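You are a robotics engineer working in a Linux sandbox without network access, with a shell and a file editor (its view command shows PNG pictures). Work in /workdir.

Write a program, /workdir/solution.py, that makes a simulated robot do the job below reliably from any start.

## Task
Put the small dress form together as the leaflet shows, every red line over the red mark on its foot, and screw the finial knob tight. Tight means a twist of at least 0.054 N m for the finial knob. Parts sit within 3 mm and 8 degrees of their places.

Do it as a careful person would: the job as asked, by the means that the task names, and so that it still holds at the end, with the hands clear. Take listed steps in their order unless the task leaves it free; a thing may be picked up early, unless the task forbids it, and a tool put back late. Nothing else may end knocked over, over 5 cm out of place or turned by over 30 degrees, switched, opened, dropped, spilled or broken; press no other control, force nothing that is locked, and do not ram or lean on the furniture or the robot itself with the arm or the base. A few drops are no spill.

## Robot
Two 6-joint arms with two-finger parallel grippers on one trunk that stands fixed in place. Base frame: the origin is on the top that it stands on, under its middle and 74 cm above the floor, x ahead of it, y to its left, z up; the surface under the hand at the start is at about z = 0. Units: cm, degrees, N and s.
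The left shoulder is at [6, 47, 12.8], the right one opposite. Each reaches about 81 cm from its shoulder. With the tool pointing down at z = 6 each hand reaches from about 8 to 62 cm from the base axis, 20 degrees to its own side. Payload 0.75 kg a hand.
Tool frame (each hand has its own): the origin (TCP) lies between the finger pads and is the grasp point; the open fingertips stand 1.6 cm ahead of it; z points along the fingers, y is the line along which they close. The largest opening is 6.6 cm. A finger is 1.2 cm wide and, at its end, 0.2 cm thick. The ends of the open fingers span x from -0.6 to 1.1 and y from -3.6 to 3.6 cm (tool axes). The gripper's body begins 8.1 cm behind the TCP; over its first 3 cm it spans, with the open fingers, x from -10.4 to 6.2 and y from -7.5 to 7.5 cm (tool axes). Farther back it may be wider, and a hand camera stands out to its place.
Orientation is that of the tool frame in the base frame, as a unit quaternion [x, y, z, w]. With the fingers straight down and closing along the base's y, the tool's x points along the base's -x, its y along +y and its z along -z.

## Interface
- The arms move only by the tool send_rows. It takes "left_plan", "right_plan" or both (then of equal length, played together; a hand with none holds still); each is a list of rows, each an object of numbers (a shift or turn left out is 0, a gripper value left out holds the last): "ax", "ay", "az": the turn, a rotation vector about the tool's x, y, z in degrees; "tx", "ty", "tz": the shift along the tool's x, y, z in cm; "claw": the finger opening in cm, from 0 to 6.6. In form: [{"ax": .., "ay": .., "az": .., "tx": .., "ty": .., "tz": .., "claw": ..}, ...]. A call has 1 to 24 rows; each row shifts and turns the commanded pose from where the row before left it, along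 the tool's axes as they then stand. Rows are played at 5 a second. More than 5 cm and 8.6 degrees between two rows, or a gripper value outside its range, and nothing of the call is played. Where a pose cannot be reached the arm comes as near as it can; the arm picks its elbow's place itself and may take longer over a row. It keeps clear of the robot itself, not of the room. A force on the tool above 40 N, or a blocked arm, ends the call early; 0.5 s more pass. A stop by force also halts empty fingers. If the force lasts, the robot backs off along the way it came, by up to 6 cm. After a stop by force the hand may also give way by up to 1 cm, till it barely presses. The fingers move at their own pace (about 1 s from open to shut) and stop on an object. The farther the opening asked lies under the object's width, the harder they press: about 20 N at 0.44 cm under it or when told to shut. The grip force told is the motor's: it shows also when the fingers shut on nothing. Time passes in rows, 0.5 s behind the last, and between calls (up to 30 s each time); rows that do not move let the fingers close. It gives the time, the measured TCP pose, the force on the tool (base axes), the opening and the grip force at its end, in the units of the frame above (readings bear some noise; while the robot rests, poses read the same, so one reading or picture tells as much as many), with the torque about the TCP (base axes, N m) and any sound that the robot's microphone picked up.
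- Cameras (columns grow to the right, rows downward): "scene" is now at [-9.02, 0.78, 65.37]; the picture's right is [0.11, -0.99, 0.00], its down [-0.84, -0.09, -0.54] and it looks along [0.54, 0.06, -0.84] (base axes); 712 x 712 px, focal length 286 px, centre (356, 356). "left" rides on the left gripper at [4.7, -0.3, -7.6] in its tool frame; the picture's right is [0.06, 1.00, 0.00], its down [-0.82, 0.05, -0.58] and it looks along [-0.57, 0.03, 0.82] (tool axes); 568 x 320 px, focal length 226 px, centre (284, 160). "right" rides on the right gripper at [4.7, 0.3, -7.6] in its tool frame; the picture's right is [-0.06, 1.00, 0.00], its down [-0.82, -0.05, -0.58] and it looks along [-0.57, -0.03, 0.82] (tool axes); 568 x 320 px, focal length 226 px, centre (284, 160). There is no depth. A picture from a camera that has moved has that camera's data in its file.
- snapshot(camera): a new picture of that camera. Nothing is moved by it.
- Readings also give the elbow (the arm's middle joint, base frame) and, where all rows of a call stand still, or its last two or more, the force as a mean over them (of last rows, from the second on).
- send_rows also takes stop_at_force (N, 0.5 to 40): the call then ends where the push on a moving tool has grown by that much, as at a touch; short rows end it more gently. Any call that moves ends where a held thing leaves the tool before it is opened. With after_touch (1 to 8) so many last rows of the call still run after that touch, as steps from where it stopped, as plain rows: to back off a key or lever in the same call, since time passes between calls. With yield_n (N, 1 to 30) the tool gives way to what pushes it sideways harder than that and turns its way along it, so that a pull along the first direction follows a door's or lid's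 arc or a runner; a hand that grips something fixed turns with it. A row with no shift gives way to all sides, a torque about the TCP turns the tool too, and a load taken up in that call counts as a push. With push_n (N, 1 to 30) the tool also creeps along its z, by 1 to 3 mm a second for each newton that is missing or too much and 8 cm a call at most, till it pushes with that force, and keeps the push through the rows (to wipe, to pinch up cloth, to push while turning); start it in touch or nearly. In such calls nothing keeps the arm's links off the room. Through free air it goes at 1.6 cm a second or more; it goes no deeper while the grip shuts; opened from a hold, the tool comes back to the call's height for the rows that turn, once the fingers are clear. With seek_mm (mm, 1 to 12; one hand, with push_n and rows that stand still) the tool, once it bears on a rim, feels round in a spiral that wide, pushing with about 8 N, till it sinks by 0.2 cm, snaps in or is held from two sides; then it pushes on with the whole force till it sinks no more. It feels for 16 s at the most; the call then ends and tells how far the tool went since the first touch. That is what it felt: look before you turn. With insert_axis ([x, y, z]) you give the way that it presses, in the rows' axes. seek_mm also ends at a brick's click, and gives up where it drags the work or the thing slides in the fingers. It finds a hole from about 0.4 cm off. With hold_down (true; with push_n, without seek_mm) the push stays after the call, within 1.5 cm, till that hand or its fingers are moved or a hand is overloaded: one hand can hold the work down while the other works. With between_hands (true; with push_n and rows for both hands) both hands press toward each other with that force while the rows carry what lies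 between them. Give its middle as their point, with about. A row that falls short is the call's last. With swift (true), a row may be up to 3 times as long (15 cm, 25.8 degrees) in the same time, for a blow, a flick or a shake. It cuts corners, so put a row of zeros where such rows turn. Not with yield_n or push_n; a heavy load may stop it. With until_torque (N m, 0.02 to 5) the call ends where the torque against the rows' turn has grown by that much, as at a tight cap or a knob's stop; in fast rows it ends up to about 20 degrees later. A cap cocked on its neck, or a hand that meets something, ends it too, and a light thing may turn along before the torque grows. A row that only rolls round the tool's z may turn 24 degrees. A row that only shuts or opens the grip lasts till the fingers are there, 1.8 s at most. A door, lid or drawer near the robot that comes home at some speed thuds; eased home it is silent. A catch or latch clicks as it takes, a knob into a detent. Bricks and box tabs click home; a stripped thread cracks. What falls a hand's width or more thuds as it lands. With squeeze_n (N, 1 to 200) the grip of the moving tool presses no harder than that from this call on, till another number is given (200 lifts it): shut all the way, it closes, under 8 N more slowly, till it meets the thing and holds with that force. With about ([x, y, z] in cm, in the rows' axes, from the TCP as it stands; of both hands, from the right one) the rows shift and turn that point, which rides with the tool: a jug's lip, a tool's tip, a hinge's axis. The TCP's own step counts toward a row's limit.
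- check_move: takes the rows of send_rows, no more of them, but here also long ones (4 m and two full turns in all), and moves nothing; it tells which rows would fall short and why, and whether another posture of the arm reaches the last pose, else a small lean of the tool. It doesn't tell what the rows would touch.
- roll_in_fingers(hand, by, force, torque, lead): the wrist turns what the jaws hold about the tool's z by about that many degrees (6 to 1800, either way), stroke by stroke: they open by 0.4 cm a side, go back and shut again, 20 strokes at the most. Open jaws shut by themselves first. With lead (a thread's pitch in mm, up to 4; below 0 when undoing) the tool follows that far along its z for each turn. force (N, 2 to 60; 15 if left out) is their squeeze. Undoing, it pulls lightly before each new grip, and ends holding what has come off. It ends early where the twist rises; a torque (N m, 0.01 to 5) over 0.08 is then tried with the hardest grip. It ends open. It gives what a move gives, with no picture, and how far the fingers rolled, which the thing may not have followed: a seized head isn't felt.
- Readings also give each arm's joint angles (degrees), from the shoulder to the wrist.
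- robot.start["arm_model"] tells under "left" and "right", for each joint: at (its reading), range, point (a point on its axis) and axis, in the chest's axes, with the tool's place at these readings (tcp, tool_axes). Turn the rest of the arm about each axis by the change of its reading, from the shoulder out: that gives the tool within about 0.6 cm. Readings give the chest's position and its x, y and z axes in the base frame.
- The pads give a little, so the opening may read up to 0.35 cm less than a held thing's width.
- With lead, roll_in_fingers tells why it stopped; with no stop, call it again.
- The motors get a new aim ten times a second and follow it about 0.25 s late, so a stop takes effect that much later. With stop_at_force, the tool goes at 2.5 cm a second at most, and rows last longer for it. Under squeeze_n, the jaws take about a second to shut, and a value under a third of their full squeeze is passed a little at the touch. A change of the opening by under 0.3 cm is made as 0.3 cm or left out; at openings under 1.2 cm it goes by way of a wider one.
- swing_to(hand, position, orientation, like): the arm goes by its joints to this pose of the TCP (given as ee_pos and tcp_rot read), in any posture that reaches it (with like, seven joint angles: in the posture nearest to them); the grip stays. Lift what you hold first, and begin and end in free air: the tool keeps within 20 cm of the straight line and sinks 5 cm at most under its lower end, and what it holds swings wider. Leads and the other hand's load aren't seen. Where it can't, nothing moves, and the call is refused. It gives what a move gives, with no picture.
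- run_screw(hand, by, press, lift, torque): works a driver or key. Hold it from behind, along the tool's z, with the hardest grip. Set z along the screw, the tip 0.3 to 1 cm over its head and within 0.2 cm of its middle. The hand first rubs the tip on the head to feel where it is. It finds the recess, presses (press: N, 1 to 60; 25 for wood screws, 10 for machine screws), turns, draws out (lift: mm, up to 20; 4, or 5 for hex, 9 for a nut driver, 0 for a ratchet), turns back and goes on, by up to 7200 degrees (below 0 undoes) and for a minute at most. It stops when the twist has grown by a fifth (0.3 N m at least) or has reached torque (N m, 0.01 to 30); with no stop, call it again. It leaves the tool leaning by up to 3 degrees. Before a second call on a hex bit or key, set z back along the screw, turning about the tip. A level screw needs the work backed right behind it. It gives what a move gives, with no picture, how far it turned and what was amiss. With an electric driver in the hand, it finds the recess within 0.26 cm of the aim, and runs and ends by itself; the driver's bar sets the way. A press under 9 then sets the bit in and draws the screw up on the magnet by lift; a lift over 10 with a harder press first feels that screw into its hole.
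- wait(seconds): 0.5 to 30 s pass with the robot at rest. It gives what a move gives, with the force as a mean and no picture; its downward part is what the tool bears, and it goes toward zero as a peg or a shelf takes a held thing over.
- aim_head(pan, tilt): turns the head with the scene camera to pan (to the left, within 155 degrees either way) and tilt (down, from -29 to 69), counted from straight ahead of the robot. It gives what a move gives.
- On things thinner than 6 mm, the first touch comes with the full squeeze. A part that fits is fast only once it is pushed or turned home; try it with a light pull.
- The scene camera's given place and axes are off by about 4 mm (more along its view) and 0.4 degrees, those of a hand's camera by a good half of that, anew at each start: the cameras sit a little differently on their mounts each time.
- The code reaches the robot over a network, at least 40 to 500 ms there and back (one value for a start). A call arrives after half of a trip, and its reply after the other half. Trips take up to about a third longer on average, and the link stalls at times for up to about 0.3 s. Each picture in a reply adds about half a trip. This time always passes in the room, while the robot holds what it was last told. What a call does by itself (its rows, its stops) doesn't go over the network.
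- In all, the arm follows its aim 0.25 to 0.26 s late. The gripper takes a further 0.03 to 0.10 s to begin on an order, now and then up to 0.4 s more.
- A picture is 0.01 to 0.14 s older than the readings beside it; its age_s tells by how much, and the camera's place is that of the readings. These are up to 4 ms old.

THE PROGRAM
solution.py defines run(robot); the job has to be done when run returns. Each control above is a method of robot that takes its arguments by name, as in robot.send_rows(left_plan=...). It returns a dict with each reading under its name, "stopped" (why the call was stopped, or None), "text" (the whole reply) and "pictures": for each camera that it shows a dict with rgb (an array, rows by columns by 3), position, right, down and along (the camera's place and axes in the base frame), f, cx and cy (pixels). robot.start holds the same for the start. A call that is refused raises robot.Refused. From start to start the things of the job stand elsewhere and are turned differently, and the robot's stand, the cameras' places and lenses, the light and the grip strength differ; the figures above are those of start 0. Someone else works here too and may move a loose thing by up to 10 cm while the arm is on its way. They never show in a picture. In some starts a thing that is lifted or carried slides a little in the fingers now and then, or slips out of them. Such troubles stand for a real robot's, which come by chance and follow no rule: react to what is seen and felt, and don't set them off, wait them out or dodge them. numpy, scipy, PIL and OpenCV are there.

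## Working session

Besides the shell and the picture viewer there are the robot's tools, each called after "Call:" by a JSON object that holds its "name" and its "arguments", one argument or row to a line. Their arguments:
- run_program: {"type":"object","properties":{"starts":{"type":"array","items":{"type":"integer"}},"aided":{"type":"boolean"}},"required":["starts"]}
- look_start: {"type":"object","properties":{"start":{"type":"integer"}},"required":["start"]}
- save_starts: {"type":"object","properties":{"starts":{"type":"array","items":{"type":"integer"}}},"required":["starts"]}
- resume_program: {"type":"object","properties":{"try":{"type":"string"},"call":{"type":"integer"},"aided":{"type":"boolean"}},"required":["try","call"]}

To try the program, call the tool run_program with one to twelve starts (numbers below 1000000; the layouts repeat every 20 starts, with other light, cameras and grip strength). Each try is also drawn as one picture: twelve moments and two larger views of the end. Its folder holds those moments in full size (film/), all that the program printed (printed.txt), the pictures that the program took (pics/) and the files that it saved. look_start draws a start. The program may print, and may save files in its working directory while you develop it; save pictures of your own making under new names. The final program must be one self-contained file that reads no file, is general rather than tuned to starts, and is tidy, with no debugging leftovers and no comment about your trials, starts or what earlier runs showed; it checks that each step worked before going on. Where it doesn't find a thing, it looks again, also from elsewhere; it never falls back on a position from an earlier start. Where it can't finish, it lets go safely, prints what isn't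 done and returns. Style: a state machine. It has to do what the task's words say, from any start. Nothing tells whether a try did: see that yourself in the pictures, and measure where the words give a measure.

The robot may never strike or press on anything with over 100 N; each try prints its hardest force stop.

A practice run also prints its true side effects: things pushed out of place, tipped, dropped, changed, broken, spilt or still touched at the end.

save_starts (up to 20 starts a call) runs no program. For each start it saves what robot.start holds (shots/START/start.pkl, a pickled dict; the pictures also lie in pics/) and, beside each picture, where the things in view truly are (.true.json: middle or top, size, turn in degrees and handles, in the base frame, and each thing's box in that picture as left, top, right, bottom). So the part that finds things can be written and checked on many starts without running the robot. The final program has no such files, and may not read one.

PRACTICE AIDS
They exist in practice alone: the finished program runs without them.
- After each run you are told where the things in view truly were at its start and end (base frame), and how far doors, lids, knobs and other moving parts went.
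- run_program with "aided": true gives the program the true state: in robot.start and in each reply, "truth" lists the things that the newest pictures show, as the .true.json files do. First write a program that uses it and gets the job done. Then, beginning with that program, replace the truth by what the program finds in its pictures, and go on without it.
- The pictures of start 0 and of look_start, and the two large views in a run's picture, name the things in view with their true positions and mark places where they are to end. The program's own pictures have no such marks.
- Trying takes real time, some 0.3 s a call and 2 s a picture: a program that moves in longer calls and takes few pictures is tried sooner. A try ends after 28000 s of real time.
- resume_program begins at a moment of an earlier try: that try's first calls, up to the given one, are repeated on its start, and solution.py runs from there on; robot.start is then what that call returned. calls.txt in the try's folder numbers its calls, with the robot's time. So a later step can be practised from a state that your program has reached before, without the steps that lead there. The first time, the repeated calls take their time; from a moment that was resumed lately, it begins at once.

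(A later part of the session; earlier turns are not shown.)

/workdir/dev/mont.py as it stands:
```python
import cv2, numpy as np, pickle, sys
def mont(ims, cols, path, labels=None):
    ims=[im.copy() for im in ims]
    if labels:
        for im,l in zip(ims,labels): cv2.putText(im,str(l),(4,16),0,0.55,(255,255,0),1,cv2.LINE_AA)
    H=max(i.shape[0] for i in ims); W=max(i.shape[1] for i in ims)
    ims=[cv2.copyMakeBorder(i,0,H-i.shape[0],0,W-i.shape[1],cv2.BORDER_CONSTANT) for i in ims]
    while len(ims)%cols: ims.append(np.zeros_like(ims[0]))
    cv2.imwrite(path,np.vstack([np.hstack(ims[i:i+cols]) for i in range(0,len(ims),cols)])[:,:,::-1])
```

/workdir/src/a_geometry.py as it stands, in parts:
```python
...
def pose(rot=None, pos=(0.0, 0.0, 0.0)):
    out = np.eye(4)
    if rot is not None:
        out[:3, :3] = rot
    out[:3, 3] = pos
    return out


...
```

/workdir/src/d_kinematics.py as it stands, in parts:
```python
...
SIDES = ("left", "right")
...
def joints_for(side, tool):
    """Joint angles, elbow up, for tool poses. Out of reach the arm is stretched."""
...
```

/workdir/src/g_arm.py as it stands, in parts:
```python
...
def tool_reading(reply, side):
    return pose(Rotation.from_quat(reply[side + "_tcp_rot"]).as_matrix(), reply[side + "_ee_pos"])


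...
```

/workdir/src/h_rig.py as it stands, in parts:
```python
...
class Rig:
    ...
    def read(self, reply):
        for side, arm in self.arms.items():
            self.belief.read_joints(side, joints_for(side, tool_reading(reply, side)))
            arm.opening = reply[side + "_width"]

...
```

View /workdir/pics/ov.png

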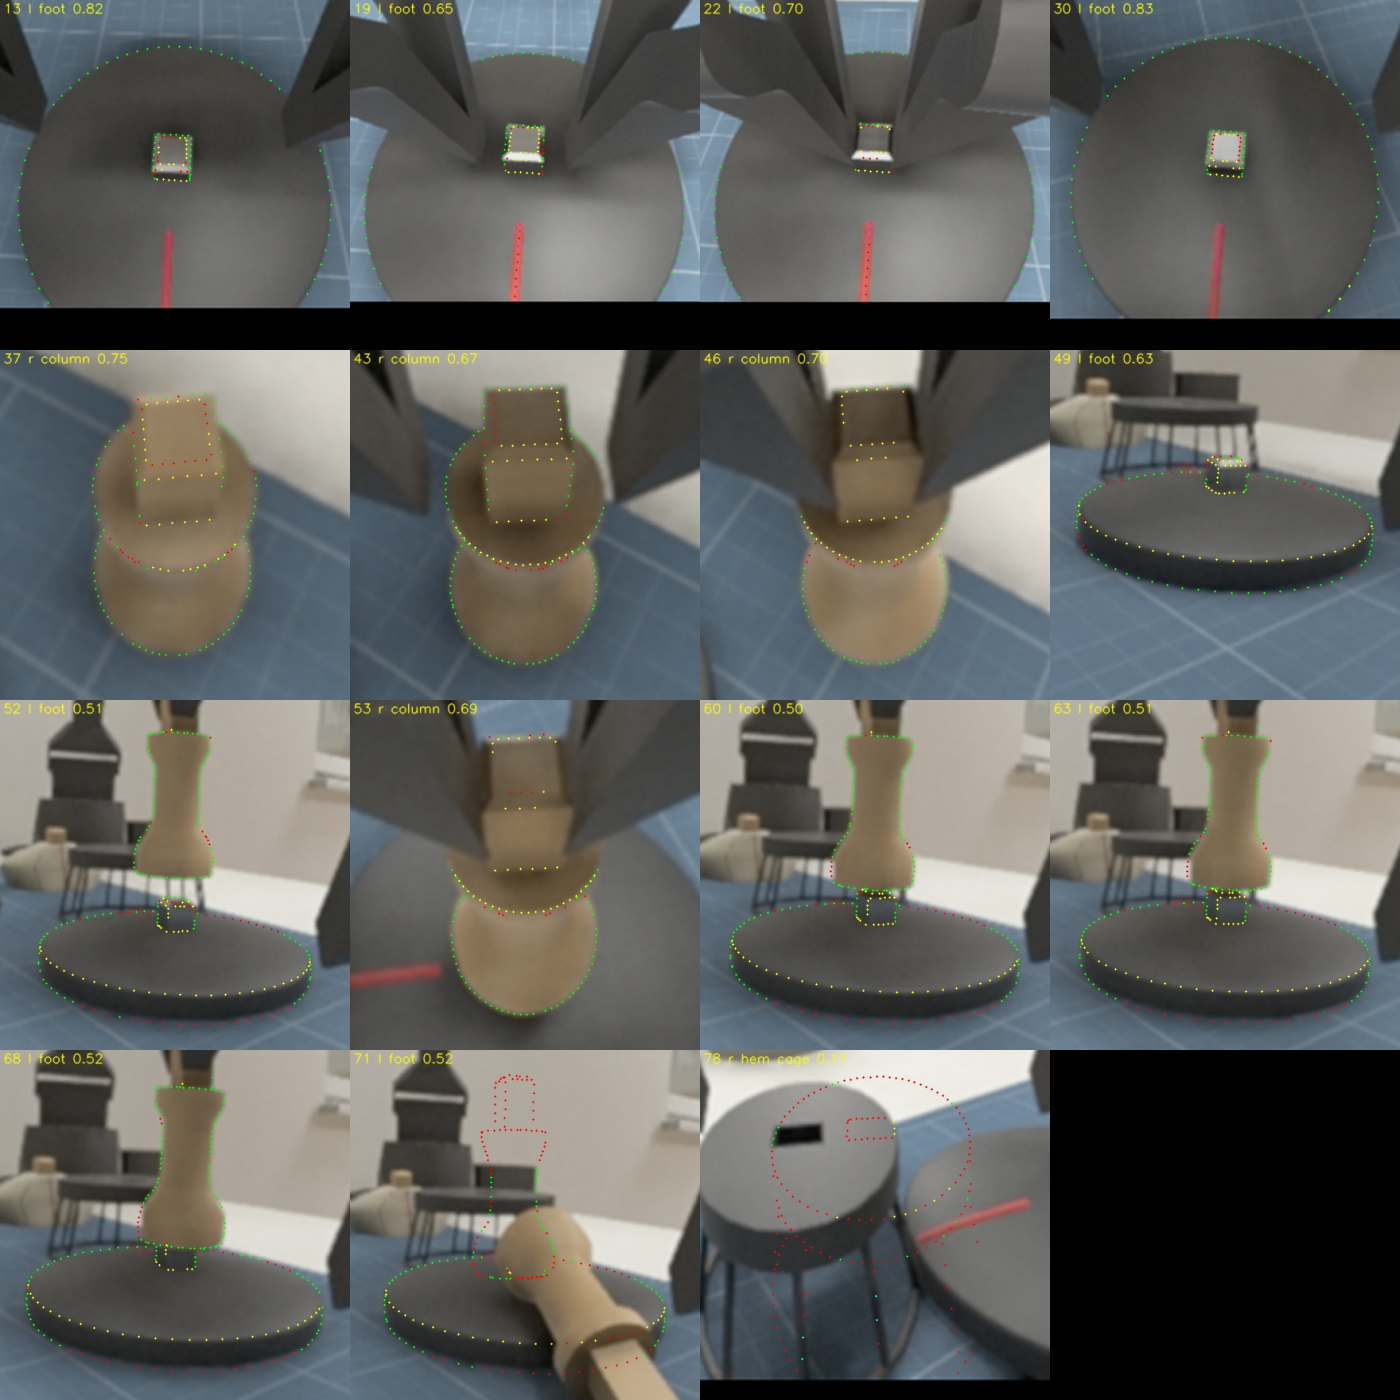

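```bash
cd /workdir && cat > dev/servolog.py <<'E'
exec(open('/workdir/dev/load.py').read())
def servolog(run):
    log=pickle.load(open(glob.glob(f'/workdir/runs/{run}*')[0]+'/log.pkl','rb')); cmd={}; out=[]; prev={}
    for i,(c,kw,r) in enumerate(log):
        if c=='swing_to': cmd[kw['hand']]=pose(Rotation.from_quat(kw['orientation']).as_matrix(),kw['position'])
        for h in SIDES:
            if c=='send_rows' and h+'_plan' in kw:
                for w in kw[h+'_plan']:
                    cmd[h]=cmd[h]@pose(Rotation.from_rotvec([w.get(k,0) for k in('ax','ay','az')],degrees=True).as_matrix(),[w.get(k,0) for k in('tx','ty','tz')])
                q=joints_for(h,tool_reading(r,h)); j=np.array(r[h+'_joint angles']); s=-1 if h=='left' else 1
                out.append((i+1,h,len(kw[h+'_plan']),joints_for(h,cmd[h]),q,np.array([s*j[0],j[1]+11.31,j[3]-11.31,s*j[4],j[5],s*j[6]]),r))
    return out
if __name__=='__main__':
    prev={}
    for i,h,n,c,q,j,r in servolog(sys.argv[1]):
        if h in prev and int(sys.argv[2])<=i<=int(sys.argv[3]): print(i,h[0],n,'dcmd',c-prev[h][0],'dq',q-prev[h][1],'lag',c-q,'ikerr',q-j)
        prev[h]=(c,q)
E
python dev/servolog.py 008 12 67
```

```text
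12 l 20 dcmd [-32.32  49.18 -43.52  -0.85   3.54 -50.09] dq [-31.87  48.25 -42.65  -0.98   3.18 -49.68] lag [-0.17 -0.47 -0.8   0.03 -0.07 -0.09] ikerr [ 0.02  0.02 -0.06  0.02  0.17 -0.03]
14 l 2 dcmd [0. 0. 0. 0. 0. 0.] dq [-0.01 -0.   -0.05  0.02 -0.11  0.1 ] lag [-0.16 -0.47 -0.75  0.01  0.03 -0.18] ikerr [ 0.01 -0.18  0.19  0.03 -0.14  0.07]
15 l 6 dcmd [-0.08 -1.34  4.36 -0.26 -5.53 -0.06] dq [-0.05  0.19  2.96 -0.16 -4.79 -0.07] lag [-0.18 -2.    0.65 -0.08 -0.71 -0.17] ikerr [-0.04 -0.1   0.05  0.07 -0.03 -0.  ]
16 l 1 dcmd [ 0.16 -0.22  0.7  -0.06 -0.11 -0.06] dq [ 0.01 -0.05  1.27 -0.06 -0.74  0.04] lag [-0.03 -2.17  0.07 -0.08 -0.08 -0.26] ikerr [-0.03 -0.15  0.22  0.01 -0.17  0.03]
17 l 1 dcmd [-0.   -0.1  -1.11 -0.02  0.72 -0.06] dq [ 0.01 -0.12 -0.18 -0.02  0.46  0.  ] lag [-0.04 -2.16 -0.86 -0.08  0.19 -0.33] ikerr [-0.03 -0.17  0.14 -0.   -0.11  0.04]
18 l 4 dcmd [-0.18  2.15  2.11  0.07 -2.23 -0.05] dq [-0.09  0.36  1.18  0.03 -1.86 -0.07] lag [-0.13 -0.36  0.06 -0.04 -0.18 -0.31] ikerr [-0.02 -0.11  0.13  0.03 -0.07 -0.03]
20 l 2 dcmd [0. 0. 0. 0. 0. 0.] dq [-0.   -0.03  0.21 -0.   -0.18 -0.  ] lag [-0.12 -0.34 -0.14 -0.04  0.   -0.31] ikerr [-0.02 -0.14  0.33  0.03 -0.25  0.07]
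21 l 8 dcmd [ 0.16 -3.44 -5.33  0.06  6.52  0.1 ] dq [ 0.02 -0.12 -3.93 -0.04  6.16 -0.19] lag [ 0.02 -3.66 -1.55  0.06  0.37 -0.03] ikerr [-0.01 -0.16  0.2  -0.02 -0.09 -0.12]
23 l 24 dcmd [-11.91   4.25  -3.42   0.05   0.14 -82.24] dq [-11.66   1.85  -3.64   0.08   0.39 -81.6 ] lag [-0.23 -1.26 -1.33  0.03  0.12 -0.66] ikerr [ 0.04 -0.21  0.26 -0.03 -0.11  0.08]
24 l 2 dcmd [-0.21  0.03 -0.06  0.    0.   -1.44] dq [-0.34  0.08 -0.14  0.15 -0.05 -1.91] lag [-0.1  -1.31 -1.25 -0.12  0.17 -0.19] ikerr [-0.   -0.13  0.22  0.12 -0.06  0.07]
25 l 1 dcmd [ 0.38  0.2   3.03 -0.05 -3.05  0.24] dq [ 0.17  0.16  2.25 -0.09 -2.65  0.23] lag [ 0.11 -1.27 -0.47 -0.08 -0.23 -0.18] ikerr [-0.03 -0.07  0.08  0.03  0.09 -0.01]
26 l 4 dcmd [-0.4   0.46  0.89  0.06 -1.5  -0.24] dq [-0.06  0.47  0.55  0.05 -1.36 -0.05] lag [-0.23 -1.28 -0.14 -0.07 -0.37 -0.37] ikerr [ 0.01 -0.11  0.23  0.08 -0.07 -0.06]
27 l 2 dcmd [0. 0. 0. 0. 0. 0.] dq [-0.08  0.02  0.22  0.05 -0.58 -0.09] lag [-0.15 -1.3  -0.35 -0.12  0.21 -0.28] ikerr [-0.07 -0.08  0.14  0.13 -0.05 -0.14]
28 l 8 dcmd [ 0.15 -3.28 -6.03  0.12  6.45  0.08] dq [ 0.06 -2.07 -5.85 -0.03  6.65  0.21] lag [-0.06 -2.5  -0.53  0.03  0.01 -0.41] ikerr [-0.01 -0.16  0.19  0.01 -0.1   0.06]
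29 l 2 dcmd [0. 0. 0. 0. 0. 0.] dq [ 0.01 -0.21 -0.12 -0.07  0.08 -0.47] lag [-0.07 -2.29 -0.41  0.09 -0.07  0.06] ikerr [-0.   -0.17  0.17 -0.06 -0.02 -0.11]
31 l 24 dcmd [ 38.61 -43.53  42.25   0.83  -4.49 116.61] dq [ 38.34 -44.14  41.64   0.84  -4.28 116.22] lag [ 0.2  -1.68  0.2   0.08 -0.28  0.45] ikerr [ 0.04 -0.11  0.11 -0.02  0.   -0.09]
32 l 6 dcmd [ 5.6  -6.27  6.04  0.11 -0.59 17.01] dq [ 5.57 -6.77  6.28  0.25 -0.86 17.06] lag [ 0.23 -1.19 -0.05 -0.06 -0.    0.41] ikerr [ 0.01 -0.18  0.19  0.03 -0.16 -0.03]
33 r 2 dcmd [ 0.37 -0.53 -0.77 -0.08  0.53  0.29] dq [ 0.09 -0.51  0.23 -0.09 -0.06  0.32] lag [ 0.15 -1.29 -1.04 -0.01  0.38  0.01] ikerr [-0.04 -0.07  0.13  0.03 -0.2   0.09]
34 r 2 dcmd [0. 0. 0. 0. 0. 0.] dq [-0.01  0.02 -0.09  0.    0.08 -0.01] lag [ 0.15 -1.3  -0.94 -0.01  0.3   0.02] ikerr [-0.05 -0.06  0.14  0.03 -0.12  0.09]
35 r 24 dcmd [  46.25   41.44  -39.97   -2.75    7.73 -121.46] dq [  46.42   40.47  -40.09   -2.48    8.1  -121.22] lag [-0.02 -0.34 -0.83 -0.28 -0.07 -0.22] ikerr [ 0.07 -0.09  0.15 -0.05 -0.01  0.07]
36 r 6 dcmd [  6.74   5.79  -5.83  -0.4    1.12 -17.7 ] dq [  6.52   5.99  -6.14  -0.6    1.21 -17.88] lag [ 0.2  -0.53 -0.52 -0.09 -0.16 -0.04] ikerr [-0.01 -0.1   0.11 -0.05 -0.    0.09]
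38 r 2 dcmd [0. 0. 0. 0. 0. 0.] dq [ 0.05  0.06 -0.05  0.06 -0.1   0.05] lag [ 0.15 -0.59 -0.47 -0.15 -0.06 -0.09] ikerr [-0.06 -0.14  0.16  0.01 -0.11  0.04]
39 r 8 dcmd [-0.11 -1.35  5.44 -0.24 -6.01 -0.88] dq [ 0.02  0.    4.85 -0.12 -5.77 -0.99] lag [ 0.03 -1.93  0.12 -0.27 -0.31  0.02] ikerr [ 0.05 -0.14  0.11 -0.   -0.07  0.05]
40 r 1 dcmd [ 0.   -0.27 -0.85 -0.08  0.74  0.19] dq [-0.02  0.03 -0.13 -0.44  0.36  0.02] lag [ 0.04 -2.23 -0.6   0.09  0.07  0.2 ] ikerr [ 0.04 -0.02  0.08  0.05 -0.01  0.06]
41 r 4 dcmd [-0.02  0.89  2.49  0.3  -2.47  0.05] dq [-0.01 -0.12  1.86 -0.02 -2.15  0.12] lag [ 0.04 -1.21  0.02  0.41 -0.26  0.13] ikerr [ 0.03 -0.14  0.24  0.04 -0.06 -0.02]
42 r 1 dcmd [ 0.    0.74 -0.79  0.19  0.49 -0.15] dq [-0.01  0.16 -0.25  0.29  0.28  0.05] lag [ 0.05 -0.63 -0.51  0.31 -0.05 -0.08] ikerr [ 0.02 -0.07 -0.01 -0.07  0.12  0.13]
44 r 2 dcmd [0. 0. 0. 0. 0. 0.] dq [-0.    0.13 -0.36  0.26  0.26 -0.05] lag [ 0.05 -0.76 -0.16  0.05 -0.31 -0.03] ikerr [ 0.02 -0.15  0.23 -0.01 -0.02  0.08]
45 r 8 dcmd [ 0.21 -1.84 -7.14  0.13  7.57  0.09] dq [ 0.13 -0.44 -6.39  0.06  6.99 -0.11] lag [ 0.13 -2.17 -0.91  0.12  0.28  0.17] ikerr [-0.05 -0.09  0.04  0.05  0.17 -0.02]
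47 l 24 dcmd [-16.24  52.52 -30.4  -50.34   2.25 111.02] dq [-15.91  51.95 -29.83 -49.94   2.02 111.26] lag [-0.1  -0.61 -0.63 -0.46  0.23  0.16] ikerr [ 0.01 -0.13  0.27 -0.01 -0.14 -0.07]
48 l 2 dcmd [-0.17  0.56 -0.32 -0.54  0.02  1.2 ] dq [-0.08  0.73 -0.62 -0.6   0.3   1.12] lag [-0.19 -0.79 -0.33 -0.4  -0.05  0.24] ikerr [ 0.02 -0.1   0.15 -0.11 -0.04  0.05]
50 r 16 dcmd [-11.23  -9.14  13.92   1.15  -4.56  43.2 ] dq [-10.89  -9.09  12.98   0.99  -4.23  43.33] lag [-0.21 -2.22  0.03  0.27 -0.05  0.03] ikerr [-0.04 -0.07  0.02  0.04  0.04  0.01]
51 r 6 dcmd [-0.06  1.65  2.21  0.1  -2.16 -0.25] dq [-0.13  0.04  2.07  0.18 -1.94 -0.19] lag [-0.14 -0.6   0.17  0.19 -0.27 -0.02] ikerr [ 0.02 -0.13  0.2   0.12 -0.11 -0.08]
54 r 1 dcmd [ 0.65  0.58  0.37 -0.74 -0.53  1.69] dq [ 0.24  0.45  0.39 -0.26 -0.41  1.46] lag [ 0.27 -0.47  0.14 -0.3  -0.39  0.21] ikerr [-0.04 -0.08 -0.01  0.16  0.09  0.08]
55 r 1 dcmd [ 0.08  0.08  0.02 -0.15 -0.11  0.06] dq [ 0.1   0.08  0.13 -0.11 -0.24  0.12] lag [ 0.24 -0.47  0.03 -0.33 -0.25  0.15] ikerr [-0.04 -0.1   0.12  0.05 -0.06  0.1 ]
56 r 1 dcmd [-0.17  0.03 -0.76 -0.07  0.41 -0.07] dq [ 0.02  0.18 -0.16 -0.51  0.07  0.08] lag [ 0.06 -0.62 -0.57  0.11  0.09 -0.01] ikerr [-0.02 -0.12  0.06 -0.06  0.02  0.08]
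57 r 1 dcmd [-0.   -1.59  0.74  0.38 -0.41 -0.07] dq [ 0.02  0.01 -0.08  0.22  0.13 -0.01] lag [ 0.04 -2.22  0.25  0.27 -0.46 -0.07] ikerr [ 0.   -0.11 -0.02  0.06  0.15  0.07]
58 r 1 dcmd [-0.   -0.06  0.05  0.05 -0.07 -0.03] dq [ 0.   -0.01 -0.03  0.    0.03 -0.  ] lag [ 0.04 -2.27  0.33  0.32 -0.56 -0.1 ] ikerr [ 0.   -0.01 -0.05  0.06  0.18  0.07]
59 r 1 dcmd [-0.   -0.04  0.06  0.05 -0.07 -0.03] dq [-0.   -0.1   0.15  0.03 -0.16 -0.  ] lag [ 0.04 -2.22  0.24  0.34 -0.47 -0.12] ikerr [-0.   -0.12  0.11  0.09  0.02  0.07]
61 r 1 dcmd [ 0.28  1.91 -1.2   0.22  0.76  0.29] dq [ 0.07  0.28 -0.35  0.55  0.22 -0.  ] lag [ 0.24 -0.59 -0.62  0.    0.06  0.17] ikerr [-0.03 -0.13  0.16  0.05 -0.05  0.06]
62 r 1 dcmd [-0.17 -0.8  -0.05 -0.38  0.04  0.04] dq [ 0.09  0.05 -0.17 -0.36  0.14  0.13] lag [-0.02 -1.44 -0.49 -0.01 -0.04  0.07] ikerr [-0.04 -0.08  0.09 -0.02 -0.01  0.1 ]
64 r 1 dcmd [-0.36  1.08  1.17  0.65 -0.93 -0.51] dq [-0.09 -0.02  0.69  0.32 -0.94 -0.21] lag [-0.29 -0.33 -0.01  0.32 -0.03 -0.23] ikerr [-0.02 -0.1   0.08  0.   -0.05  0.08]
65 r 1 dcmd [-0.01  0.09  0.51 -0.02 -0.6  -0.01] dq [-0.02  0.03 -0.03  0.03 -0.11 -0.16] lag [-0.27 -0.27  0.53  0.27 -0.52 -0.08] ikerr [-0.05 -0.08  0.05  0.04  0.04  0.02]
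66 r 1 dcmd [-0.    0.1   0.5  -0.   -0.6   0.07] dq [ 0.03 -0.09  0.26  0.02 -0.64  0.05] lag [-0.31 -0.07  0.76  0.25 -0.48 -0.05] ikerr [-0.01 -0.07  0.11 -0.05 -0.    0.07]
67 r 1 dcmd [-0.    0.09  0.42 -0.01 -0.51 -0.09] dq [-0.05 -0.06  0.29  0.13 -0.66 -0.05] lag [-0.27  0.09  0.89  0.11 -0.33 -0.09] ikerr [ 0.04 -0.14  0.2   0.08 -0.17  0.02]
```

```bash
cd /workdir; ls; ls src dev runs; wc -l src/*.py dev/*.py; cat build.sh
```

```text
build.sh
dev
pics
runs
shots
solution.py
src
start0
dev:
P_bust.pkl
P_cage.pkl
P_column.pkl
P_foot.pkl
P_hip.pkl
P_knob.pkl
P_neck.pkl
P_shoulder.pkl
P_waist.pkl
base.py
cams004.pkl
data.pkl
e1.py
e2.py
e3.py
e4.py
e5.py
fake.py
fingerfit.py
grid.py
kin.py
load.py
mkdata.py
mont.py
ov.py
servolog.py
shapefit.py
shapes0.py
trace.py
util.py
x1.py

runs:
002_start1
003_start0
004_start0
005_start1
006_start19
007_start19
008_start0

src:
a_geometry.py
b_shape.py
c_view.py
d_kinematics.py
e_belief.py
f_parts.py
g_arm.py
h_rig.py
   98 src/a_geometry.py
  156 src/b_shape.py
  191 src/c_view.py
   70 src/d_kinematics.py
  108 src/e_belief.py
  153 src/f_parts.py
  155 src/g_arm.py
  199 src/h_rig.py
   46 dev/base.py
   18 dev/e1.py
   33 dev/e2.py
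   24 dev/e3.py
   47 dev/e4.py
   26 dev/e5.py
   29 dev/fake.py
   41 dev/fingerfit.py
   66 dev/grid.py
   51 dev/kin.py
   28 dev/load.py
   38 dev/mkdata.py
    9 dev/mont.py
    6 dev/ov.py
   17 dev/servolog.py
  108 dev/shapefit.py
   24 dev/shapes0.py
   52 dev/trace.py
   21 dev/util.py
  102 dev/x1.py
 1916 total
#!/bin/bash
# usage: build.sh [extra dev files]
cd /workdir
python - "$@" <<'P'
import glob,sys
parts=[open(f).read().strip('\n') for f in sorted(glob.glob('src/[a-z]_*.py'))+sys.argv[1:]]
open('solution.py','w').write('\n\n\n'.join(parts)+'\n')
P
python -c "import ast;ast.parse(open('solution.py').read())"
```

```bash
cd /workdir; cat src/a_geometry.py src/b_shape.py src/c_view.py
```

```text
import itertools
from dataclasses import dataclass
from functools import cached_property

import cv2
import numpy as np
from scipy.interpolate import PchipInterpolator
from scipy.sparse.csgraph import dijkstra
from scipy.spatial.distance import cdist
from scipy.spatial.transform import Rotation

# ----------------------------------------------------------------------------
# Rigid poses (4 x 4 matrices, cm and degrees)
# ----------------------------------------------------------------------------

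UP = np.array([0.0, 0.0, 1.0])


def pose(rot=None, pos=(0.0, 0.0, 0.0)):
    out = np.eye(4)
    if rot is not None:
        out[:3, :3] = rot
    out[:3, 3] = pos
    return out


def shift(x=0.0, y=0.0, z=0.0):
    return pose(pos=(x, y, z))


def turn(axis, degrees):
    """The pose that turns about the x, y or z axis (0, 1 or 2)."""
    c, s = np.cos(np.radians(degrees)), np.sin(np.radians(degrees))
    i, j = (axis + 1) % 3, (axis + 2) % 3
    out = np.eye(4)
    out[i, i], out[i, j], out[j, i], out[j, j] = c, -s, s, c
    return out


def inverse(T):
    return pose(T[:3, :3].T, -T[:3, :3].T @ T[:3, 3])


def carry(T, points):
    return np.asarray(points) @ T[:3, :3].T + T[:3, 3]


def nudged(T, step):
    """T shifted by step[:3] and turned about its origin by step[3:] (outer axes)."""
    rot = cv2.Rodrigues(np.radians(np.asarray(step[3:], float)))[0]
    return pose(rot @ T[:3, :3], T[:3, 3] + step[:3])


def offset(T, ref):
    """The step that nudges ref into T."""
    rot = Rotation.from_matrix(T[:3, :3] @ ref[:3, :3].T)
    return np.r_[T[:3, 3] - ref[:3, 3], rot.as_rotvec(degrees=True)]


def norm(v):
    return np.linalg.norm(v, axis=-1)


def unit(v):
    return v / np.maximum(norm(v), 1e-9)[..., None]


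def wrap(degrees, period=360.0):
    return (degrees + period / 2) % period - period / 2


def bearing(v):
    return float(np.degrees(np.arctan2(v[1], v[0])))


def tilt_of(T):
    return float(np.degrees(np.arccos(np.clip(T[2, 2], -1, 1))))


def yaw_of(T):
    return bearing((T[0, 0] + T[1, 1], T[1, 0] - T[0, 1]))


def levelled(T):
    return shift(*T[:3, 3]) @ turn(2, yaw_of(T))


def spread(cm, degrees):
    """A pose covariance from standard deviations (one number or three of each)."""
    return np.diag(np.r_[np.broadcast_to(cm, 3), np.broadcast_to(degrees, 3)] ** 2.0)


def lever(arm):
    """Maps a pose step to the step of a point at arm from the origin."""
    out = np.eye(6)
    out[:3, 3:] = np.radians(np.cross(np.eye(3), arm).T)
    return out


# ----------------------------------------------------------------------------
# Shapes: surfaces, edges and painted lines that a camera can be matched to
# ----------------------------------------------------------------------------

OUTLINE, CREASE, DARK_LINE, RED_LINE, LIGHT_LINE = range(5)
ANGLES = np.radians(np.arange(0, 360, 5.0))
LAYER = 0.05


def ring(radius, z):
    return np.stack([radius * np.cos(ANGLES), radius * np.sin(ANGLES), z + 0 * ANGLES], -1)


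def between(a, b, count):
    """Evenly spread points that keep off both ends."""
    t = (np.arange(count)[:, None] + 0.5) / count
    return np.asarray(a) * (1 - t) + np.asarray(b) * t


class Shape:
    """A body round its z axis, which stands on z = 0 and faces -y."""

    def __init__(self, height):
        self.height = height
        self.pairs = np.zeros((0, 4, 3))  # neighbours on the surface: point, normal, point, normal
        self.lines = np.zeros((0, 3, 3))  # point, tangent, surface normal (0 for a wire)
        self.line_kinds = np.zeros(0, int)
        self.radii = np.zeros((int(np.ceil(height / LAYER)), len(ANGLES)))
        self.layers = (np.arange(len(self.radii)) + 0.5) * LAYER

    def add_pairs(self, p1, n1, p2, n2):
        new = np.stack(np.broadcast_arrays(p1, n1, p2, n2), -2).reshape(-1, 4, 3)
        self.pairs = np.concatenate([self.pairs, new])

    def add_line(self, points, normals, kind):
        tangents = unit(np.gradient(points, axis=0))
        new = np.stack(np.broadcast_arrays(points, tangents, normals), -2)
        self.lines = np.concatenate([self.lines, new])
        self.line_kinds = np.r_[self.line_kinds, [kind] * len(new)]

    def add_solid(self, *runs):
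        """Runs of rings from the bottom up. Each is smooth, with an edge where two meet."""
        runs = [np.array(run) for run in runs]
        below = -UP
        for run in runs:
            around = np.roll(run, -1, 1) - np.roll(run, 1, 1)
            normals = unit(np.cross(around, np.gradient(run, axis=0)))
            self.add_pairs(run[0], below, run[0], normals[0])
            self.add_pairs(run[:-1], normals[:-1], run[1:], normals[1:])
            self.add_pairs(run[1:-1], normals[1:-1],
                           np.roll(run, 1, 1)[1:-1], np.roll(normals, 1, 1)[1:-1])
            below = normals[-1]
        self.add_pairs(runs[-1][-1], below, runs[-1][-1], UP)
        rings = np.concatenate(runs)
        radii = [np.interp(ANGLES, np.arctan2(r[:, 1], r[:, 0]), norm(r[:, :2]), period=2 * np.pi)
                 for r in rings]
        layered = [np.interp(self.layers, rings[:, 0, 2], column, 0, 0) for column in np.transpose(radii)]
        self.radii = np.maximum(self.radii, np.transpose(layered))

    def add_lathe(self, *runs):
        """Runs of (radius, z), turned round the axis."""
        solid = []
        for run in map(np.array, runs):
            along = np.r_[0, np.cumsum(norm(np.diff(run, axis=0)))]
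            steps = np.linspace(0, along[-1], 3 + int(along[-1] / 0.2))
            solid.append([ring(r, z) for r, z in PchipInterpolator(along, run)(steps)])
        self.add_solid(*solid)

    def add_peg(self, half, z0, z1, chamfer):
        inner, z = half - chamfer, z1 - chamfer
        for quarter in range(4):
            rot = turn(2, 90 * quarter)[:3, :3]
            side, beside, slope = rot[:, 0], rot[:, 1], unit(rot[:, 0] + UP)
            for a, b, n1, n2 in (((half, half, z0), (half, half, z), side, beside),
                                 ((half, -half, z0), (half, half, z0), UP, side),
                                 ((half, -half, z), (half, half, z), side, slope),
                                 ((inner, -inner, z1), (inner, inner, z1), slope, UP)):
                points = between(a, b, 6) @ rot.T
                self.add_pairs(points, n1, points, n2)
        within = (self.layers > z0) & (self.layers < z1)
        halves = half - np.maximum(self.layers[within, None] - z, 0)
        self.radii[within] = halves / np.maximum(abs(np.cos(ANGLES)), abs(np.sin(ANGLES)))

    def add_socket(self, half, z, facing):
        """The rim of a square hole in the level face at z that looks up (1) or down (-1)."""
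        for quarter in range(4):
            rot = turn(2, 90 * quarter)[:3, :3]
            points = between((half, -half, z), (half, half, z), 8) @ rot.T
            self.add_pairs(points, facing * UP, points, unit(facing * UP - 0.1 * rot[:, 0]))

    def depth(self, points):
        """How far points lie inside, measured toward the axis; negative outside."""
        layer = np.floor(points[..., 2] / LAYER).astype(int)
        sector = np.rint(np.arctan2(points[..., 1], points[..., 0]) / ANGLES[1]).astype(int)
        radius = self.radii[np.clip(layer, 0, len(self.radii) - 1), sector % len(ANGLES)]
        ends = np.minimum(points[..., 2], self.height - points[..., 2])
        return np.minimum(radius - np.hypot(points[..., 0], points[..., 1]), ends)

    @cached_property
    def skin(self):
        """Points all over the surface, about 1 cm apart."""
        points = np.concatenate([self.pairs[:, 0], self.lines[:, 0]])
        return points[np.unique(np.floor(points) @ (1, 64, 4096), return_index=True)[1]]

    @cached_property
    def drums(self):
        """Upright elliptic drums (half axes, bottom, top) that enclose the body."""
        points = np.concatenate([self.pairs[:, 0], self.lines[:, 0]])
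        cuts = np.linspace(0, self.height, 2 + int(self.height / 1.2))
        bands = [(points[abs(points[:, 2] - (low + high) / 2) <= (high - low) / 2 + 1e-6], low, high)
                 for low, high in zip(cuts, cuts[1:])]
        return np.array([(*np.maximum(abs(band[:, :2]).max(0), 0.85), low, high)
                         for band, low, high in bands])

    def distance(self, points):
        """Roughly how far points (own frame) are from the body."""
        a, b, low, high = self.drums.T
        x, y, z = points[..., :1], points[..., 1:2], points[..., 2:]
        radial = np.hypot(x, y) * (1 - 1 / np.maximum(np.hypot(x / a, y / b), 1e-6))
        axial = np.maximum(low - z, z - high)
        outside = np.hypot(np.maximum(radial, 0), np.maximum(axial, 0))
        return (outside + np.minimum(np.maximum(radial, axial), 0)).min(-1)

    def hides(self, points, eye):
        """Which points (own frame) lie behind the body as seen from eye."""
        reach = np.hypot(self.radii.max(), self.height / 2)
        rays = unit(eye - points)
        to_middle = UP * self.height / 2 - points
        middle = (to_middle * rays).sum(1)
        half_chord = np.sqrt(np.maximum(reach ** 2 - norm(to_middle) ** 2 + middle ** 2, 0))
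        near, far = np.maximum(middle - half_chord, 0.15), middle + half_chord
        test = (half_chord > 0) & (far > near)
        steps = np.linspace(near[test], far[test], 32).T
        hidden = np.zeros(len(points), bool)
        marched = points[test, None] + steps[..., None] * rays[test, None]
        hidden[test] = (self.depth(marched) > 0.04).any(1)
        return hidden

    def edges(self, eye):
        """Edge points that face eye: points, normals of their planes of sight, kinds."""
        p1, n1, p2, n2 = self.pairs.transpose(1, 0, 2)
        f1, f2 = ((eye - p1) * n1).sum(1), ((eye - p2) * n2).sum(1)
        rim = f1 * f2 < 0
        t = (f1[rim] / (f1[rim] - f2[rim]))[:, None]
        rim_points = p1[rim] * (1 - t) + p2[rim] * t
        rim_normals = unit(n1[rim] * (1 - t) + n2[rim] * t)
        fold = (f1 > 0) & (f2 > 0) & (p1 == p2).all(1)
        points, tangents, normals = self.lines.transpose(1, 0, 2)
        seen = (unit(eye - points) * normals).sum(1) >= 0.3 * norm(normals)
        inner = np.concatenate([p1[fold], points[seen]])
        along = np.concatenate([np.cross(n1[fold], n2[fold]), tangents[seen]])
        kinds = np.r_[[OUTLINE] * rim.sum(), [CREASE] * fold.sum(), self.line_kinds[seen]]
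        return (np.concatenate([rim_points, inner]),
                np.concatenate([rim_normals, unit(np.cross(along, eye - inner))]), kinds.astype(int))

# ----------------------------------------------------------------------------
# Matching a shape to a picture
# ----------------------------------------------------------------------------

STEP = 0.5  # pixels between the samples across an edge
PIXEL_NOISE = 0.6
BOARD_COLOUR = np.array([62.0, 80.0, 96.0])
BLUE = 0.17  # the least blueness of the board


def sample(image, spots):
    flat = np.ascontiguousarray(spots.reshape(len(spots), -1, 2), np.float32)
    values = cv2.remap(image, flat, None, cv2.INTER_LINEAR, borderMode=cv2.BORDER_REPLICATE)
    return values.reshape(spots.shape[:-1] + image.shape[2:])


def redness(tone):
    return tone[..., 0] - tone[..., 1]


def blueness(tone):
    return tone[..., 2] - tone[..., 0]


@dataclass
class Marks:
    """Edge points of a shape as a camera should see them (camera frame)."""
    points: np.ndarray
    planes: np.ndarray
    kinds: np.ndarray

    def __getitem__(self, keep):
        return Marks(self.points[keep], self.planes[keep], self.kinds[keep])

    @property
    def across(self):
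        return unit(self.planes[:, :2])


@dataclass
class Fit:
    pose: np.ndarray  # of the shape, in the camera frame
    information: np.ndarray  # what the picture alone tells about that pose
    pull: np.ndarray  # the gradient that goes with the information
    marks: Marks
    support: np.ndarray  # from 0 to 1 for each mark

    def share(self, *kinds):
        chosen = np.isin(self.marks.kinds, kinds or (OUTLINE, DARK_LINE, RED_LINE, LIGHT_LINE))
        return self.support[chosen].sum() / (chosen.sum() + 3)


def colour_gains(rgb):
    """Gains that give the work board the same colour in every camera."""
    smooth = cv2.blur(rgb.astype(np.float32), (5, 5)) + 1
    ratio = smooth[..., 2] / smooth[..., 0]
    board = (ratio > 1.2) & (smooth[..., 2] > 50)
    if board.mean() < 0.005:
        return np.ones(3, np.float32)
    return (BOARD_COLOUR / np.median(smooth[board], axis=0)).astype(np.float32)


class View:
    def __init__(self, picture, gains):
        self.rgb = cv2.GaussianBlur(picture["rgb"].astype(np.float32) * gains, (0, 0), 0.6)
        self.focal = picture["f"]
        self.middle = np.array([picture["cx"], picture["cy"]]) - 0.5
        axes = np.array([picture["right"], picture["down"], picture["along"]]).T
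        self.told = pose(Rotation.from_matrix(axes).as_matrix(), picture["position"])
        self.tone = np.log(self.rgb + 25)
        self.covered = np.zeros(self.rgb.shape[:2], np.uint8)

    def project(self, points):
        return points[..., :2] / np.maximum(points[..., 2:], 0.5) * self.focal + self.middle

    def shows(self, points):
        spots = np.rint(self.project(points)).astype(int)
        limit = np.array(self.covered.shape[::-1]) - 4
        inside = ((spots > 2) & (spots < limit)).all(-1) & (points[..., 2] > 2)
        spots = np.clip(spots, 0, limit)
        return inside & (self.covered[spots[..., 1], spots[..., 0]] == 0)

    def cover(self, spots):
        """Rules out the convex region round these pixels."""
        hull = cv2.convexHull(np.rint(spots).astype(np.int32))
        cv2.fillConvexPoly(self.covered, hull, 1)
        cv2.polylines(self.covered, [hull], True, 1, 5)

    def marks(self, shape, place, others=(), gap=2.5):
        """The visible edge points of shape at place; others are (shape, place) that may hide it."""
        points, planes, kinds = shape.edges(inverse(place)[:3, 3])
        marks = Marks(carry(place, points), planes @ place[:3, :3].T, kinds)
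        marks = marks[self.shows(marks.points)]
        cells = np.floor(self.project(marks.points) / gap) @ (8, 8192) + marks.kinds
        marks = marks[np.unique(cells, return_index=True)[1]]
        for body, where in [(shape, place), *others]:
            back = inverse(where)
            marks = marks[~body.hides(carry(back, marks.points), back[:3, 3])]
        return marks

    def peaks(self, marks, reach):
        """Places and strengths of the edges and lines that lie across each mark."""
        pad = 7
        count = 2 * int(reach / STEP) + 3
        steps = (np.arange(count + 2 * pad) - (count - 1) / 2 - pad) * STEP
        across = marks.across
        spots = self.project(marks.points)[:, None] + steps[:, None] * across[:, None]
        along = (across @ [[0, 1], [-1, 0]])[:, None]
        tone = sum(sample(self.tone, spots + k * along) for k in (-1, 0, 1)) / 3

        def at(values, k):
            return values[:, pad + k:pad + k + count]

        shape = norm(at(tone, 2) - at(tone, -2))
        strength = np.minimum(1.5 * shape, norm(at(tone, 5) - at(tone, -5)))
        on_board = blueness(at(tone, -5)) > BLUE
        strength[on_board & (marks.kinds == OUTLINE)[:, None]] *= 0.3
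        for kind, values, side, gain in ((DARK_LINE, -tone.mean(2), 4, 1.5),
                                         (RED_LINE, redness(tone), 7, 1.5),
                                         (LIGHT_LINE, tone[..., :2].mean(2), 5, 2.0)):
            rows = marks.kinds == kind
            values = values[rows]
            core = (at(values, -1) + at(values, 0) + at(values, 1)) / 3
            shape[rows] = core - (at(values, -side) + at(values, side)) / 2
            strength[rows] = gain * (core - np.maximum(at(values, -side), at(values, side)))
        strength[~(blueness(at(tone, 6) + at(tone, -6)) > 2 * BLUE)
                 & (marks.kinds == LIGHT_LINE)[:, None]] = 0
        left, mid, right = shape[:, :-2], shape[:, 1:-1], shape[:, 2:]
        top = (mid > left) & (mid >= right)
        finer = 0.5 * (left - right) / np.minimum(left - 2 * mid + right, -1e-6)
        places = steps[pad + 1:-pad - 1] + STEP * np.where(top, finer, 0)
        strength = np.maximum(strength[:, 1:-1], 0) ** 2
        return places, top * strength / (strength + 0.08 ** 2)

    def slopes(self, marks, origin):
        """How far each mark moves across its edge for a pose step of the shape at origin."""
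        scale = self.focal / marks.points[:, 2] / norm(marks.planes[:, :2])
        push = marks.planes * scale[:, None]
        return np.c_[push, np.radians(np.cross(marks.points - origin, push))]

    def best_guess(self, marks, place, covariance, rng):
        """The step within covariance that brings the marks nearest to edges."""
        slopes = self.slopes(marks, place[:3, 3])
        doubt = np.sqrt(((slopes @ covariance) * slopes).sum(1))
        reach = float(np.clip(2.5 * np.quantile(doubt, 0.8), 3, 40))
        places, strengths = self.peaks(marks, reach)
        root = np.linalg.cholesky(covariance + 1e-9 * np.eye(6))
        slopes = slopes @ root
        draws = rng.normal(size=(600, 6)) * rng.uniform(0.2, 1.3, (600, 1))
        draws[0] = 0
        columns = np.arange(len(slopes))
        for blur in np.geomspace(max(reach / 6, 1), 0.8, 4):
            width = 2 * int(3 * blur / STEP) + 1
            bell = np.exp(-0.5 * ((np.arange(width) - width // 2) * STEP / blur) ** 2)
            score = np.zeros_like(strengths)
            padded = np.pad(strengths, ((0, 0), (width // 2, width // 2)))
            for k in range(width):
                np.maximum(score, bell[k] * padded[:, k:k + score.shape[1]], out=score)
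            score[:, [0, -1]] = 0
            cells = np.rint(draws @ slopes.T / STEP).astype(int) + score.shape[1] // 2
            total = score[columns, np.clip(cells, 0, score.shape[1] - 1)].sum(1)
            best = draws[np.argsort((draws ** 2).sum(1) - total)[:20]]
            local = np.linalg.inv(np.eye(6) + slopes.T @ slopes / len(slopes) / (0.6 * blur) ** 2)
            draws = np.repeat(best, 20, 0) + rng.normal(size=(400, 6)) @ np.linalg.cholesky(local).T
            draws[::20] = best
        return root @ best[0]

    def fit(self, shape, expected, covariance, others=()):
        """Fits shape near the expected pose. Gives None where too little of it is in view."""
        marks = self.marks(shape, expected, others, gap=4)
        if len(marks.kinds) < 12:
            return None
        place = nudged(expected, self.best_guess(marks, expected, covariance, np.random.default_rng(0)))
        prior = np.linalg.inv(covariance + 1e-9 * np.eye(6))
        for widths in ((2.5, 2.0, 1.5, 1.2), (1.2, 1.0, 0.8, 0.8)):
            marks = self.marks(shape, place, others)
            if len(marks.kinds) < 12:
                return None
            places, strengths = self.peaks(marks, 2.5 * widths[0])
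            slopes = self.slopes(marks, place[:3, 3])
            rows, step, start = np.arange(len(slopes)), np.zeros(6), offset(place, expected)
            for width in widths:
                misses = places - (slopes @ step)[:, None]
                weights = strengths * np.exp(-0.5 * (misses / width) ** 2)
                chosen = weights.argmax(1)
                support = weights[rows, chosen]
                weighted = slopes.T * support / PIXEL_NOISE ** 2
                information, pull = weighted @ slopes, weighted @ places[rows, chosen]
                step = np.linalg.solve(information + prior, pull - prior @ start)
            place = nudged(place, step)
        return Fit(place, information, pull - information @ step, marks, support)
```

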